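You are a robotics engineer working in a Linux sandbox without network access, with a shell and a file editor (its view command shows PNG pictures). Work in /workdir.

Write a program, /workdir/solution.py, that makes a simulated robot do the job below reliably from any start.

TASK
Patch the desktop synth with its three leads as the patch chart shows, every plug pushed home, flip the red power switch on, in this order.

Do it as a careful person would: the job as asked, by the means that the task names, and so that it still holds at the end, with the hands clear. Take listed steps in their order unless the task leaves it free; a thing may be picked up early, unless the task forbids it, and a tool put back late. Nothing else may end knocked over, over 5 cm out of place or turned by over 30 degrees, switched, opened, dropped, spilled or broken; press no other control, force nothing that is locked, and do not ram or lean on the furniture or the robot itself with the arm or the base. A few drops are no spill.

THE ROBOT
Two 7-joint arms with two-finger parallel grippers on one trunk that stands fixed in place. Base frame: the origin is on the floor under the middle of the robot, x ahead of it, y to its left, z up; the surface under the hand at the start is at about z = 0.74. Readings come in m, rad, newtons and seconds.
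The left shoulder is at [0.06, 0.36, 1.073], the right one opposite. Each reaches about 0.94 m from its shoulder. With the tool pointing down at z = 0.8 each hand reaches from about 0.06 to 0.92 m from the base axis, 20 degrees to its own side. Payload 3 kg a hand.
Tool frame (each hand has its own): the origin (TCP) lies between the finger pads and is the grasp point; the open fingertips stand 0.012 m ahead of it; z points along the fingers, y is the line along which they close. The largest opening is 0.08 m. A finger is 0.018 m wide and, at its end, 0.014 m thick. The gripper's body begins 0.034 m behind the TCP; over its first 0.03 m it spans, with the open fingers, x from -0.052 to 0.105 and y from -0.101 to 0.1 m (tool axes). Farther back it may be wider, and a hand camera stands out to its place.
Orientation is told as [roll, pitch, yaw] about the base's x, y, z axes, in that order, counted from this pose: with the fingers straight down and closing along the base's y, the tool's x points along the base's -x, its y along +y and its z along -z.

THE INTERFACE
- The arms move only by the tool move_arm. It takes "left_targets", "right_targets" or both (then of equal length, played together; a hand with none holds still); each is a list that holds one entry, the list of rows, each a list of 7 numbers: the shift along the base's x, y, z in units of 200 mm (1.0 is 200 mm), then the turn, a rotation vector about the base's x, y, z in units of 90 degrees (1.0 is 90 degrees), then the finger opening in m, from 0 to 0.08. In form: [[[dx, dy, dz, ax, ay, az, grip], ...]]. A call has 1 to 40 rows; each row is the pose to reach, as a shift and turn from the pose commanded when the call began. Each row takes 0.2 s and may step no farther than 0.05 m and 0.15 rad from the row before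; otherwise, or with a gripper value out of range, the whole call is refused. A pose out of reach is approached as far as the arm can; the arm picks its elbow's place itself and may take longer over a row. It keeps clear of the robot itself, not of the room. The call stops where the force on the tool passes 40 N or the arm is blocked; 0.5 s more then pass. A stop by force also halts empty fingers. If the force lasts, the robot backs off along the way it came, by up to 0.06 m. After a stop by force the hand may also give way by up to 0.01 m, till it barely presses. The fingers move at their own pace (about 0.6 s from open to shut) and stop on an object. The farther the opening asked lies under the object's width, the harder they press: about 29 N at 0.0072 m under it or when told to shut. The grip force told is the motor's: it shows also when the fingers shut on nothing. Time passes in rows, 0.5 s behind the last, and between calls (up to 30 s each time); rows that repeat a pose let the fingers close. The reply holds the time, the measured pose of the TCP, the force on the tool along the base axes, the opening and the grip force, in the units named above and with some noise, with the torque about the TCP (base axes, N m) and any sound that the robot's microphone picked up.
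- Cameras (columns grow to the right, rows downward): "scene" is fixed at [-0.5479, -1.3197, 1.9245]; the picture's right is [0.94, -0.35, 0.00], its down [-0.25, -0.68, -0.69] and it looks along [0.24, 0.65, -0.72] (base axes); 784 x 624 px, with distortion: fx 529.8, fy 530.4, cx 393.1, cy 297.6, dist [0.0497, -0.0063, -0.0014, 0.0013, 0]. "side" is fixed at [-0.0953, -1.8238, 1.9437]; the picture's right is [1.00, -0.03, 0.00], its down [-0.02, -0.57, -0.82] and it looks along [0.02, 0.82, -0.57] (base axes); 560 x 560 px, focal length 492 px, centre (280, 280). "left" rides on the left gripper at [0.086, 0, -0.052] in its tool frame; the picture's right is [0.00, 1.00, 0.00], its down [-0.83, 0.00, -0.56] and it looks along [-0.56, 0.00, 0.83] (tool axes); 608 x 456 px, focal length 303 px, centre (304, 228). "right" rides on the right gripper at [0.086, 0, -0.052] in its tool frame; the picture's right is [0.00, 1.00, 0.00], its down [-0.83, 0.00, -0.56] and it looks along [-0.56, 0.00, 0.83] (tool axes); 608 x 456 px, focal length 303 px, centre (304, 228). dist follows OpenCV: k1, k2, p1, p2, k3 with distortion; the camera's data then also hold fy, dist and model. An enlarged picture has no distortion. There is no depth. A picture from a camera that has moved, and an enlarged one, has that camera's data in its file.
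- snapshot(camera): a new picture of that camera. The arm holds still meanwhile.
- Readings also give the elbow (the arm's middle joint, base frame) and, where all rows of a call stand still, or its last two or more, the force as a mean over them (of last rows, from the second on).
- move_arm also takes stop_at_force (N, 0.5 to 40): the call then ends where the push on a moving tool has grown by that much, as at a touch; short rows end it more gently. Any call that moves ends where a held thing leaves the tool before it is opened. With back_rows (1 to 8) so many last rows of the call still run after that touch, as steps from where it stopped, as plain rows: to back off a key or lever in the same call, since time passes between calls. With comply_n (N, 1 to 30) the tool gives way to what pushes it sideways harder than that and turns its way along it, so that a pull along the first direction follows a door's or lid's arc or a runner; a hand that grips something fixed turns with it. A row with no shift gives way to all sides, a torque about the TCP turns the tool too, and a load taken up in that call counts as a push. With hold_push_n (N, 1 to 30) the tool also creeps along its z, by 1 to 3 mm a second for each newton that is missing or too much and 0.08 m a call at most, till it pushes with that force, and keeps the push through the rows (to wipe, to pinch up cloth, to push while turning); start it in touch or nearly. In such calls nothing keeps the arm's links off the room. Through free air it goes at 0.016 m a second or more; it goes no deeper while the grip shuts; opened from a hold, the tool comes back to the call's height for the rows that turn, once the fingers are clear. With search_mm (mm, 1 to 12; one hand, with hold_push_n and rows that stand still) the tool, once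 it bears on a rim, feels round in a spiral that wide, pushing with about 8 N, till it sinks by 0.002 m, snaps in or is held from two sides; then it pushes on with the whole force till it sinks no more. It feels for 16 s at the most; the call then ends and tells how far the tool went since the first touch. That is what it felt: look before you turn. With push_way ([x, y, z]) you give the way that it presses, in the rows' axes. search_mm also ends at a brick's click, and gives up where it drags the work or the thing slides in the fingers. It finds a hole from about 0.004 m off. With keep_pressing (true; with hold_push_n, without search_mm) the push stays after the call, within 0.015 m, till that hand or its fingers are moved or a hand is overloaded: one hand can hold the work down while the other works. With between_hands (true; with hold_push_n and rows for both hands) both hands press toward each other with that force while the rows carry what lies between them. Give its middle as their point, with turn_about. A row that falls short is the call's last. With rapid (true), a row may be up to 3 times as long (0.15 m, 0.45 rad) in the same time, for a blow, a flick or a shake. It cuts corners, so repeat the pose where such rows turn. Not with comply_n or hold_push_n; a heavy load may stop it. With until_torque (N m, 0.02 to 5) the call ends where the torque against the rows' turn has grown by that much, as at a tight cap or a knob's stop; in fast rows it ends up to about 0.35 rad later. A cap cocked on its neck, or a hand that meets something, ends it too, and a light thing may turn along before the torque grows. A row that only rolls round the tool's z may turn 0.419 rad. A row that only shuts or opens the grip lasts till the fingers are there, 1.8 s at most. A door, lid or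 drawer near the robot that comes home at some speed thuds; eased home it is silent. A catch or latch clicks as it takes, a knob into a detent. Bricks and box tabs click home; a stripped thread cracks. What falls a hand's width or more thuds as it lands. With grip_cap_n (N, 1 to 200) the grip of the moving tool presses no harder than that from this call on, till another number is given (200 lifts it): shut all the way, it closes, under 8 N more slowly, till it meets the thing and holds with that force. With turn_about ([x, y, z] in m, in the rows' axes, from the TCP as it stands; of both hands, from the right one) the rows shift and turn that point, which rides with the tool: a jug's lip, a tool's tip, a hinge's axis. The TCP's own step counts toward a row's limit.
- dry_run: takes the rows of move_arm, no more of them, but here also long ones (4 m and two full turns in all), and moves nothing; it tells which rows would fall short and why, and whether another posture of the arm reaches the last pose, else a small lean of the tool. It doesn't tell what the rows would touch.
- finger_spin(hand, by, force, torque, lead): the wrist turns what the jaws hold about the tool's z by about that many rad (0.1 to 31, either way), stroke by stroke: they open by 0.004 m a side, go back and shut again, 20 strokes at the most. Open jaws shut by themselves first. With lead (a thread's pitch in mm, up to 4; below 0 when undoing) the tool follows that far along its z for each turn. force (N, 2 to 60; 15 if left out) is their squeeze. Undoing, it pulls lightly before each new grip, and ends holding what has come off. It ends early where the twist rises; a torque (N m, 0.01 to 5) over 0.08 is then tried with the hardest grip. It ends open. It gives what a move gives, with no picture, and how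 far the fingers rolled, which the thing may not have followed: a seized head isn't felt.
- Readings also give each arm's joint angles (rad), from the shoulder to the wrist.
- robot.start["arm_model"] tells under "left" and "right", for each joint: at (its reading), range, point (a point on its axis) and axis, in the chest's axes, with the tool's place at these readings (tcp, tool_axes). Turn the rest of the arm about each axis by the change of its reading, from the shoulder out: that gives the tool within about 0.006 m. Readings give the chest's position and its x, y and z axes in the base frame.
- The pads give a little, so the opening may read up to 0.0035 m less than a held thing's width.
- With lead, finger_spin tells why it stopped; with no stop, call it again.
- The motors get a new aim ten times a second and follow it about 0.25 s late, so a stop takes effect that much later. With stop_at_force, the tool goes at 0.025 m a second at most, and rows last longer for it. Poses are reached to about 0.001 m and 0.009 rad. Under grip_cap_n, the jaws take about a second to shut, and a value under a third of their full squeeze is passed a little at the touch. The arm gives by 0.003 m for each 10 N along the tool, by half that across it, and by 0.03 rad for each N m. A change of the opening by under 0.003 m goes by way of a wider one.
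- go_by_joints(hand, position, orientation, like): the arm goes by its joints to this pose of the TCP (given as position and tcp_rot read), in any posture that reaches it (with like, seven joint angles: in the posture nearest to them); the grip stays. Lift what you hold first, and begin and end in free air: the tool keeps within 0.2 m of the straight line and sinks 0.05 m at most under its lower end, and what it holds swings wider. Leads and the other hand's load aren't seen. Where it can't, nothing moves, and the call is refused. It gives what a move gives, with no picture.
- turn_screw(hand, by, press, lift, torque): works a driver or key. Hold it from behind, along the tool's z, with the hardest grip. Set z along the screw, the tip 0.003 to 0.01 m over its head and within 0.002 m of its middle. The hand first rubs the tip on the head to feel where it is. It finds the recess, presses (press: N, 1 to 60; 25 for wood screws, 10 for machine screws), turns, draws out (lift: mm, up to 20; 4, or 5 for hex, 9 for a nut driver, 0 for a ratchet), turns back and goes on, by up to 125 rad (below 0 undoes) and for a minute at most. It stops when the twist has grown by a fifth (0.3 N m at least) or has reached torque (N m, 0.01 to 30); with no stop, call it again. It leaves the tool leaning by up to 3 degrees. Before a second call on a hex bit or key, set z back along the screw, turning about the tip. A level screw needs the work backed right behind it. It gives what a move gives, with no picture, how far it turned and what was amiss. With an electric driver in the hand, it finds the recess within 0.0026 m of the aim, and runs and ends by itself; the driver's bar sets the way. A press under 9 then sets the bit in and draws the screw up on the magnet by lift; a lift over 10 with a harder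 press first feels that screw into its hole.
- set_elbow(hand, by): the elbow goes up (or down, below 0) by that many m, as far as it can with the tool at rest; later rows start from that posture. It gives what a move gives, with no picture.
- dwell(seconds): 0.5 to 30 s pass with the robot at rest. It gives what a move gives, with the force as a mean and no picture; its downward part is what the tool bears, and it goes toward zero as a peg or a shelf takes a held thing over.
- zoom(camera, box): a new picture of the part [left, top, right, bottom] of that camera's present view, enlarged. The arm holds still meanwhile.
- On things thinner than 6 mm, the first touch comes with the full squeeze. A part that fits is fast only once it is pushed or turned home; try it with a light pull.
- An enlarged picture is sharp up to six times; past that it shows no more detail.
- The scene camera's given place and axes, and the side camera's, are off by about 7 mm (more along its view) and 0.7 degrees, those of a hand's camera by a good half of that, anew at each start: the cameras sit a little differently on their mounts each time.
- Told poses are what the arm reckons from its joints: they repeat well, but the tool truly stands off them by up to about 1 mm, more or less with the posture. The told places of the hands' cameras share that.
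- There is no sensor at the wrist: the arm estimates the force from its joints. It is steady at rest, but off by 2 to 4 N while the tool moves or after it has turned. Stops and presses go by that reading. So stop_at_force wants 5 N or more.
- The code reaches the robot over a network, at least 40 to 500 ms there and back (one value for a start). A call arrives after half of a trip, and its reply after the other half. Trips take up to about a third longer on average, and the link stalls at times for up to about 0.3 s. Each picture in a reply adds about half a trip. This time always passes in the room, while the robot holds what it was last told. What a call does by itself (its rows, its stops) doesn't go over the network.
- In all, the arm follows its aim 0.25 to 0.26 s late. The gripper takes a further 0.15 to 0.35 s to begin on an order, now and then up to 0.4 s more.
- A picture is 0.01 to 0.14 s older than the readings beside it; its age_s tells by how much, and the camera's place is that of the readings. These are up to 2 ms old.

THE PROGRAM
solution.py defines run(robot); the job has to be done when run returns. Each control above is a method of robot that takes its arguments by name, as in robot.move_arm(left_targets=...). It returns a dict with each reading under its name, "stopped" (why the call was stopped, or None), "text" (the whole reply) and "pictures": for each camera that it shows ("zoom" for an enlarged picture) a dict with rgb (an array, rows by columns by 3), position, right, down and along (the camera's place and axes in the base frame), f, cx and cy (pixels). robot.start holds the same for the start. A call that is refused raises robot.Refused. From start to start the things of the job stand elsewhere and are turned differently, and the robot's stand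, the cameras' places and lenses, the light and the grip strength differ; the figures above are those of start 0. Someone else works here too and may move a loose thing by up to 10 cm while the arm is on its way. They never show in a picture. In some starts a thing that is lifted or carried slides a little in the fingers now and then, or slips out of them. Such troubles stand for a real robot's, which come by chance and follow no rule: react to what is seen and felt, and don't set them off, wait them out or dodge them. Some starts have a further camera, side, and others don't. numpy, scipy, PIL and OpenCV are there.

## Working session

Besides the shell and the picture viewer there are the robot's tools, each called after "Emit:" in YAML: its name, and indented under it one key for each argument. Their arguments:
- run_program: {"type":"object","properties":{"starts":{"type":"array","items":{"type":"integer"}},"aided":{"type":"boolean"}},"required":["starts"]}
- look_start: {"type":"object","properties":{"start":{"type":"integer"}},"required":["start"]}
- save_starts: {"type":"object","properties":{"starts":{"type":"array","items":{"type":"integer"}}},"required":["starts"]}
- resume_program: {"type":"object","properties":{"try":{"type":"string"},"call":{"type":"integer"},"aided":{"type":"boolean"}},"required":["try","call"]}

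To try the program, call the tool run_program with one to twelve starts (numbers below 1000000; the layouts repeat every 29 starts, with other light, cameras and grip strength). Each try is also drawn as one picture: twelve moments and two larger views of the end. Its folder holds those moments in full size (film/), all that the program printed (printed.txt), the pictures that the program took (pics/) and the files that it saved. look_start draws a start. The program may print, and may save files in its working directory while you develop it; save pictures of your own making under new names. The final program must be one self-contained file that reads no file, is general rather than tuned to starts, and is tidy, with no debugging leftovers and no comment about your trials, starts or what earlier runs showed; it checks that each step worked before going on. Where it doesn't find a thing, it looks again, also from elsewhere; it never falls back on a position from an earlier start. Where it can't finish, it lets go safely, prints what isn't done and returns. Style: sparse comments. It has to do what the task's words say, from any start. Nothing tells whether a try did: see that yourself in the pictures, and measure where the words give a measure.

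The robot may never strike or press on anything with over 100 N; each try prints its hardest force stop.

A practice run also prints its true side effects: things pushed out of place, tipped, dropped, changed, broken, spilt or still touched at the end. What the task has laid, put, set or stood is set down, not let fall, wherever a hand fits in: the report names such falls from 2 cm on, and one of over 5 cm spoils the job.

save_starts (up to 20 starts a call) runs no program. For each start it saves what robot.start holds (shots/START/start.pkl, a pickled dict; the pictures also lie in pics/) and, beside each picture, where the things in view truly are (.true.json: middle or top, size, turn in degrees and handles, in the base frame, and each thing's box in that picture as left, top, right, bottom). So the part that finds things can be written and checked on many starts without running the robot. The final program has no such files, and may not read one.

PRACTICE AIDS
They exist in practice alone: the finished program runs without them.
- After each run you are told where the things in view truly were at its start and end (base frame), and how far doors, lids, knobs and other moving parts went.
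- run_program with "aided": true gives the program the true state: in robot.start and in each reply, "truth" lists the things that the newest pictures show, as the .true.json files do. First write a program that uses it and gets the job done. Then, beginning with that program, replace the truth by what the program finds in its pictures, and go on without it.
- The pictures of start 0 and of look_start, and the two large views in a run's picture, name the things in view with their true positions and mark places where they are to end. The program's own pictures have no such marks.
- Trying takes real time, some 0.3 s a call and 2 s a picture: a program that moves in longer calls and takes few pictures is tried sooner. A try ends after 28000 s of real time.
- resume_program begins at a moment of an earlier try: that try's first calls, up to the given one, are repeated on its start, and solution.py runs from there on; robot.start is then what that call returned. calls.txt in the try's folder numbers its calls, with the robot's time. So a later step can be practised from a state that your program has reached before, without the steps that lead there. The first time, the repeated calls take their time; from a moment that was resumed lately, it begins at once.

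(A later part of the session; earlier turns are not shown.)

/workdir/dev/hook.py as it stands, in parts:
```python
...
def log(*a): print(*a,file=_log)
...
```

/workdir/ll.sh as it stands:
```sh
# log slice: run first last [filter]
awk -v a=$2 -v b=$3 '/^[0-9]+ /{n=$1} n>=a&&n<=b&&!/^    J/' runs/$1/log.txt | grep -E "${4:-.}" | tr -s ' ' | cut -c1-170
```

```bash
cd /workdir && sh ll.sh 012_start7 59 68; echo; sh ll.sh 012_start9 195 201; echo; sh ll.sh 012_start8 85 91; sh ll.sh 012_start8 113 120
```

```text
59 t128 fly<straddle l [ 421.7 548.8 1100.3] [ 0.1 -0.1 0.3] F [0.9, 0.2, 1.7] w80.1
59 t128 fly<straddle r [ 694.1 -149.9 929.6] [ 0.1 0.2 -11.8] F [-1.2, -1.6, 1.9] w19.8
60 t133 straddle<pick r [ 694. -150.1 826.4] [ 0.1 0.2 -11.8] F [-0.6, 1.3, 1.7] w19.8
61 zoom right straddle<pick
62 t136 straddle<pick r [ 694.1 -149.3 767.7] [ 0.2 -0.3 -12.3] F [-0.3, 1.0, -1.1] w19.8
63 t139 straddle<pick r [ 694.5 -149.4 752.9] [ 0.1 -0.2 -12.3] F [-0.5, -0.1, 2.7] w20.0
64 t140 pick<fetch r [ 694.4 -149.7 753.2] [ 0. -0.2 -12.3] F [0.5, -1.0, 2.0] w3.9
# 64 pick<fetch !! ['stopped in row 1 (right hand): the force on the tool passed its limit at 40 N (the readings are from after the stop); the commanded pose is now the m
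 T yellow [([0.831, -0.143, 0.747], -17.0, 0), ([0.818, -0.183, 0.747], -18.0, 0)]
65 t143 put_down<fetch r [ 694.6 -149.3 794.9] [ 0. -0.2 -12.3] F [-0.8, 0.5, -2.5] w0.0
66 t150 put_down<fetch r [ 535. -174.5 795.2] [ 0.1 -0.2 -12.3] F [1.2, -0.2, 0.3] w0.0
67 t153 put_down<fetch r [ 526.8 -122.2 794.5] [ 0. -0.1 -11.8] F [-0.8, -0.9, -0.6] w0.0
68 t155 put_down<fetch r [ 526.9 -121.8 769.4] [ 0. -0.2 -11.8] F [-0.1, 1.0, 2.6] w0.0

195 zoom right straddle<pick
196 t470 straddle<pick r [603.8 92.3 766.8] [ -0.2 0.2 -18.1] F [-0.1, 0.1, 0.2] w19.8
197 t473 straddle<pick r [603.5 92.8 752.3] [ -0.1 0.1 -18.1] F [-1.4, -1.0, 2.9] w19.5
198 t474 pick<fetch r [603.5 93.2 752.6] [ 0.3 0. -18. ] F [0.2, -0.7, 0.2] w5.9
# 198 pick<fetch !! ['stopped in row 1 (right hand): the force on the tool passed its limit at 40 N (the readings are from after the stop); the commanded pose is now the 
 T green s [([0.678, 0.06, 0.747], -28.0, 0), ([0.7, 0.026, 0.774], -9.0, 0)]
199 t476 put_down<fetch r [603.9 93. 795.4] [ 0.3 0. -18. ] F [0.1, 0.3, -3.3] w0.0
200 t479 put_down<fetch r [557.7 100.8 795.1] [ 0.3 0. -18. ] F [1.3, 1.0, 2.0] w0.0
201 t485 put_down<fetch r [535.7 -35.9 795.2] [ -0.1 -0.2 -18. ] F [0.1, 0.5, -0.9] w0.0

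85 t191 straddle<pick r [ 621.8 -233.8 830.8] [ -0.1 -30.2 19.5] F [0.7, -1.6, 0.4] w31.8
86 zoom right straddle<pick
87 t195 straddle<pick r [ 621.6 -232.5 772.3] [ -0.1 -30.1 20. ] F [1.0, 1.3, 2.5] w31.8
88 t198 straddle<pick r [ 621.3 -233.1 759.5] [ 0. -30.1 19.9] F [-2.1, 0.4, -0.2] w31.8
# 88 straddle<pick !! ["stopped in row 11 (right hand): the force on the tool changed by as much as was asked; the commanded pose now lies on the row's line, as far along
 T yellow [([0.643, -0.233, 0.75], 8.0, 6), ([0.651, -0.199, 0.747], 37.0, 0)]
89 t199 pick<bring r [ 622.1 -233.5 765.9] [ -0.4 -30.4 20.1] F [-2.3, 0.7, 13.4] w3.8
 T yellow [([0.65, -0.237, 0.747], -7.0, 0), ([0.666, -0.215, 0.751], 24.0, -7)]
90 t201 let_go<check_hold r [ 621.5 -233.5 766.5] [ -0.4 -30.4 20.1] F [0.0, 0.7, -1.6] w27.8
 T yellow [([0.651, -0.238, 0.747], -5.0, 0), ([0.665, -0.212, 0.748], 25.0, -7)]
91 t203 let_go<check_hold r [ 621.2 -233.1 773. ] [ 0. -30. 19.9] F [0.1, 0.8, -1.4] w27.8
113 t261 straddle<pick r [ 634.4 -243.5 830.8] [ 0.2 -30. -15.2] F [0.6, -0.4, 0.0] w27.6
114 zoom right straddle<pick
115 t266 straddle<pick r [ 633.4 -243.8 772. ] [ 0.2 -30. -14.7] F [2.4, -1.3, 1.8] w27.6
 T yellow [([0.653, -0.248, 0.747], -15.0, 0), ([0.674, -0.226, 0.748], 13.0, -8)]
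116 t269 straddle<pick r [ 633.3 -243. 759.9] [ 0.6 -30.3 -14.8] F [-2.4, 1.5, 0.0] w27.6
# 116 straddle<pick !! ["stopped in row 11 (right hand): the force on the tool changed by as much as was asked; the commanded pose now lies on the row's line, as far alon
 T yellow [([0.653, -0.256, 0.748], -19.0, 4), ([0.676, -0.227, 0.747], 13.0, 0)]
117 t270 pick<bring r [ 631.9 -242.4 764.8] [ 0.1 -29.8 -14.5] F [-2.0, 1.5, 0.1] w14.0
# 117 pick<bring !! ['stopped in row 1 (right hand): the force on the tool passed its limit at 49 N (the readings are from after the stop); the commanded pose is now the 
 T yellow [([0.657, -0.259, 0.747], -29.0, 0), ([0.688, -0.235, 0.747], -2.0, -1)]
118 t271 pick<bring r [ 631.9 -242.4 764.8] [ 0.1 -29.9 -14.5] F [-1.6, -0.5, -1.5] w20.0
 T yellow [([0.657, -0.259, 0.747], -30.0, 0), ([0.689, -0.232, 0.747], -1.0, -1)]
119 t272 pick<bring r [ 631.6 -242.2 765.6] [ 0.1 -29.9 -14.5] F [-1.8, 0.3, 2.0] w0.0
 T yellow [([0.658, -0.256, 0.747], -28.0, 1), ([0.688, -0.235, 0.747], -3.0, -2)]
120 t273 let_go<check_hold r [ 631.8 -242.2 764.5] [ 0.1 -29.9 -14.5] F [-0.9, 2.5, -1.0] w28.0
 T yellow [([0.658, -0.256, 0.747], -29.0, 0), ([0.691, -0.223, 0.747], 2.0, 0)]
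```

```bash
cd /workdir && cat sh.py dev/lib.py; ls runs/012_start8/pics | head -50 | tr '\n' ' '
```

```text
import pickle,sys,cv2,numpy as np
# usage: sh.py out cols scale files...
out,cols,sc=sys.argv[1],int(sys.argv[2]),float(sys.argv[3])
import os
if os.path.exists("v/"+out+".png"): os.remove("v/"+out+".png")
ims=[]
for f in sys.argv[4:]:
    im=pickle.load(open(f,'rb'))['pic']['rgb'][:,:,::-1] if f.endswith('pkl') else cv2.imread(f)
    if im.shape[:2]==(456,608): im=im[::-1,::-1]
    im=cv2.resize(im,(int(608*sc),int(456*sc)),interpolation=cv2.INTER_AREA if sc<1 else cv2.INTER_CUBIC)
    cv2.putText(im,f.split('/')[-1][:-4],(3,14),0,0.5,(0,255,255),1)
    ims.append(im)
while len(ims)%cols: ims.append(ims[0]*0)
cv2.imwrite('v/'+out+'.png',np.vstack([np.hstack(ims[i:i+cols]) for i in range(0,len(ims),cols)]))
import pickle,glob,time,os
for _f in ('see','rig','room','act'):
    if os.path.exists(f'/workdir/dev/{_f}.py'): exec(compile(open(f'/workdir/dev/{_f}.py').read(),f'/workdir/dev/{_f}.py','exec'))
np.set_printoptions(precision=1,suppress=True,linewidth=200)
def L(f,h=None,m=None):
    d=pickle.load(open(f,'rb')); v=View(d['pic'],h or d['hand'],m if m is not None else d.get('mount',np.zeros(6))); v.truth=d['reply'].get('truth'); v.last=d['last']; v.d=d; return v
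def tplugs(truth,col):
    out=[]
    for t in truth or []:
        if t['name']==col+' synth plug':
            d=direction(np.radians(t['yaw']+90),np.radians(t['tilt']-90)); out.append(Plug(np.array(t['centre'])-0.009*d,d))
    return out
def plan_img(views,rel=None):
    g=bench_grid(0.002,0); ims=[v.sample(v.rgb,g) for v in views]
    im=ims[0] if len(ims)==1 else np.where(g[...,1:2]>0,ims[0],ims[1])
    im=np.ascontiguousarray(im[...,::-1].clip(0,255).astype(np.uint8))
    if rel is not None:
        for lo,c in((0.005,(255,255,0)),(0.05,(0,255,0)),(0.15,(255,0,255))):
            cv2.drawContours(im,cv2.findContours((rel.heights>lo).astype(np.uint8),cv2.RETR_LIST,1)[0],-1,c,1)
    return im
000_left.json 000_left.png 000_right.json 000_right.png 000_scene.json 000_scene.png 000_side.json 000_side.png 002_left.json 002_left.png 003_right.json 003_right.png 006_left.json 006_left.png 008_left.json 008_left.png 011_left.json 011_left.png 015_left.json 015_left.png 018_right.json 018_right.png 020_right.json 020_right.png 024_right.json 024_right.png 028_left.json 028_left.png 029_right.json 029_right.png 030_zoom.json 030_zoom.png 035_zoom.json 035_zoom.png 048_right.json 048_right.png 054_right.json 054_right.png 055_left.json 055_left.png 056_zoom.json 056_zoom.png 060_left.json 060_left.png 077_left.json 077_left.png 078_right.json 078_right.png 079_zoom.json 079_zoom.png 
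```

```bash
cd /workdir && python sh.py a 3 0.7 runs/012_start8/p082.pkl runs/012_start8/p086.pkl runs/012_start8/p114.pkl runs/012_start7/p099.pkl runs/012_start7/p118.pkl runs/012_start7/p156.pkl runs/012_start7/p304.pkl runs/012_start7/p305.pkl runs/012_start9/p192.pkl
```

```text
(no output)
```

View /workdir/v/a.png

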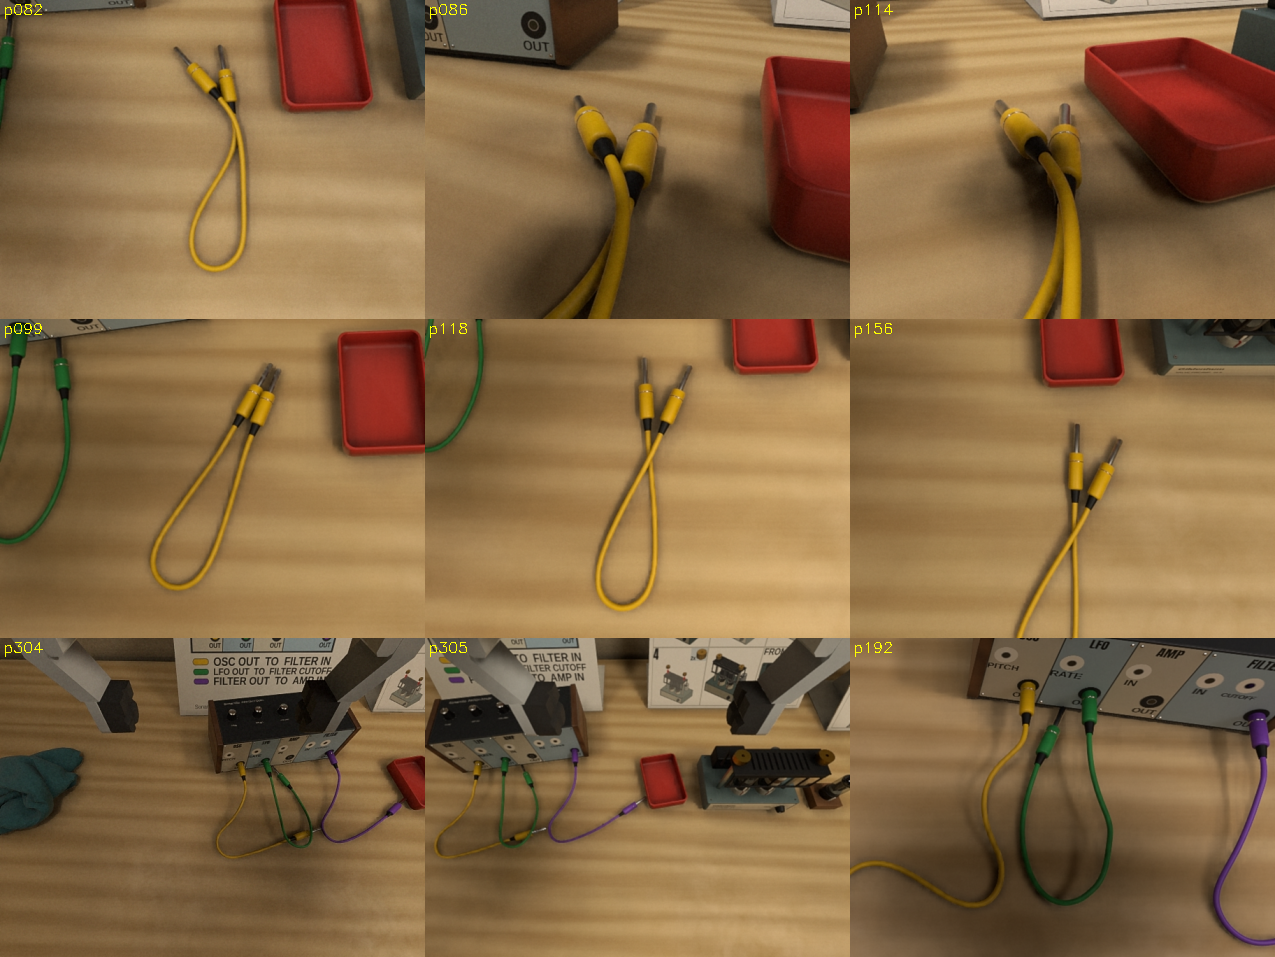

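```bash
cd /workdir && cat > cg.py <<'E'
import glob,re,sys
for f in sorted(glob.glob('runs/0*/log.txt')):
    if f[5:8]<sys.argv[1]: continue
    L=[l for l in open(f) if not l.startswith('    ')]
    g=None
    for i,l in enumerate(L):
        if 'best_grasp -> G' in l: g=l
        if g and ' R[' in g and re.match(r'\d+ t\d+ pick<',l):
            prev=[x for x in L[:i] if re.match(r'\d+ t\d+ straddle',x)][-1]
            nxt=[x for x in L[i+1:] if re.match(r'\d+ t\d+ ',x)][:3]
            z=lambda s:re.search(r'\[(.*?)\]',s).group(1).split()[2]
            F=lambda s:re.search(r'F \[(.*?)\]',s).group(1).split()[2]
            print(f[5:-8],l.split()[0],g.split('G(')[1].split()[0],re.search(r'skew.*op',g).group(0),'z',z(prev),'F',F(prev),'stop' if L[i-1].startswith('#') else '','| z',z(l),'F',F(l),l.split()[-1],'40N' if 'limit' in L[i+1] else '',[x.split()[-1] for x in nxt])
E
python cg.py 005
```

```text
Traceback (most recent call last):
  File "/workdir/cg.py", line 9, in <module>
    prev=[x for x in L[:i] if re.match(r'\d+ t\d+ straddle',x)][-1]
         ~~~~~~~~~~~~~~~~~~~~~~~~~~~~~~~~~~~~~~~~~~~~~~~~~~~~~~^^^^
IndexError: list index out of range
```

```bash
cd /workdir && python cg.py 010; for r in runs/008_* runs/009_*; do n=$(grep 'best_grasp -> G.* R\[' $r/log.txt | awk '{print $2}'); for k in $n; do echo $r $(grep "^# $k .*best_grasp -> G" $r/log.txt | grep -o 'skew.*op'); sh ll.sh ${r#runs/} $k $((k+12)) '^[0-9]+ t[0-9]+ pick|limit' | tail -2; done; done
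```

```text
012_start13 30 right skew205 lean30 op z 755.3 F 0.1  | z 755.2 F 1.6 w3.0  ['w2.9', 'w2.8', 'w2.8']
012_start3 142 left skew205 lean0 op z 751.6 F 1.5  | z 751.7 F 1.2 w3.8  ['w0.0', 'w0.0', 'w0.0']
012_start7 64 right skew180 lean0 op z 752.9 F 2.7  | z 753.2 F 2.0 w3.9 40N ['w0.0', 'w0.0', 'w0.0']
012_start7 84 right skew180 lean30 op z 755.5 F 3.4  | z 755.6 F 2.7 w2.9  ['w2.9', 'w2.9', 'w2.6']
012_start7 105 right skew180 lean0 op z 752.9 F 2.9  | z 752.9 F 3.5 w3.4  ['w3.4', 'w3.4', 'w3.4']
012_start7 124 right skew180 lean0 op z 753. F 2.1  | z 752.6 F 3.3 w4.4  ['w4.4', 'w4.4', 'w4.4']
012_start7 143 left skew180 lean0 op z 752.4 F 2.2  | z 752.4 F 1.9 w4.4  ['w4.4', 'w4.4', 'w4.4']
012_start7 162 left skew180 lean0 op z 752.1 F 0.0  | z 752.1 F 2.0 w4.2  ['w4.2', 'w4.2', 'w4.2']
012_start7 181 left skew180 lean30 op z 755.2 F -0.4  | z 755.4 F -0.4 w4.2  ['w4.2', 'w4.2', 'w4.2']
012_start7 213 right skew180 lean0 op z 752.8 F 0.4  | z 752.8 F 2.0 w5.7  ['w5.7', 'w5.7', 'w5.7']
012_start9 31 right skew0 lean30 op z 755.2 F -2.0  | z 755.1 F -1.5 w3.6  ['w0.0', 'w0.0', 'w0.0']
012_start9 198 right skew180 lean0 op z 752.3 F 2.9  | z 752.6 F 0.2 w5.9 40N ['w0.0', 'w0.0', 'w0.0']
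012_start9 219 left skew180 lean0 op z 751.9 F -1.0  | z 751.9 F -0.4 w4.0  ['w4.0', 'w4.0', 'w4.0']
runs/009_start2 skew180 lean0 op
runs/009_start2 skew180 lean0 op
runs/009_start2 skew180 lean0 op
runs/009_start3 skew205 lean0 op
125 t266 pick<fetch l [826.5 272.4 751.8] [ 0.1 -0.4 -131.1] F [-0.2, -0.7, -0.5] w3.5
runs/009_start4 skew0 lean0 op
79 t164 pick<fetch r [ 652.9 -210.9 752.4] [ 0. 0.3 -0.2] F [-0.1, -2.6, 3.9] w3.5
```

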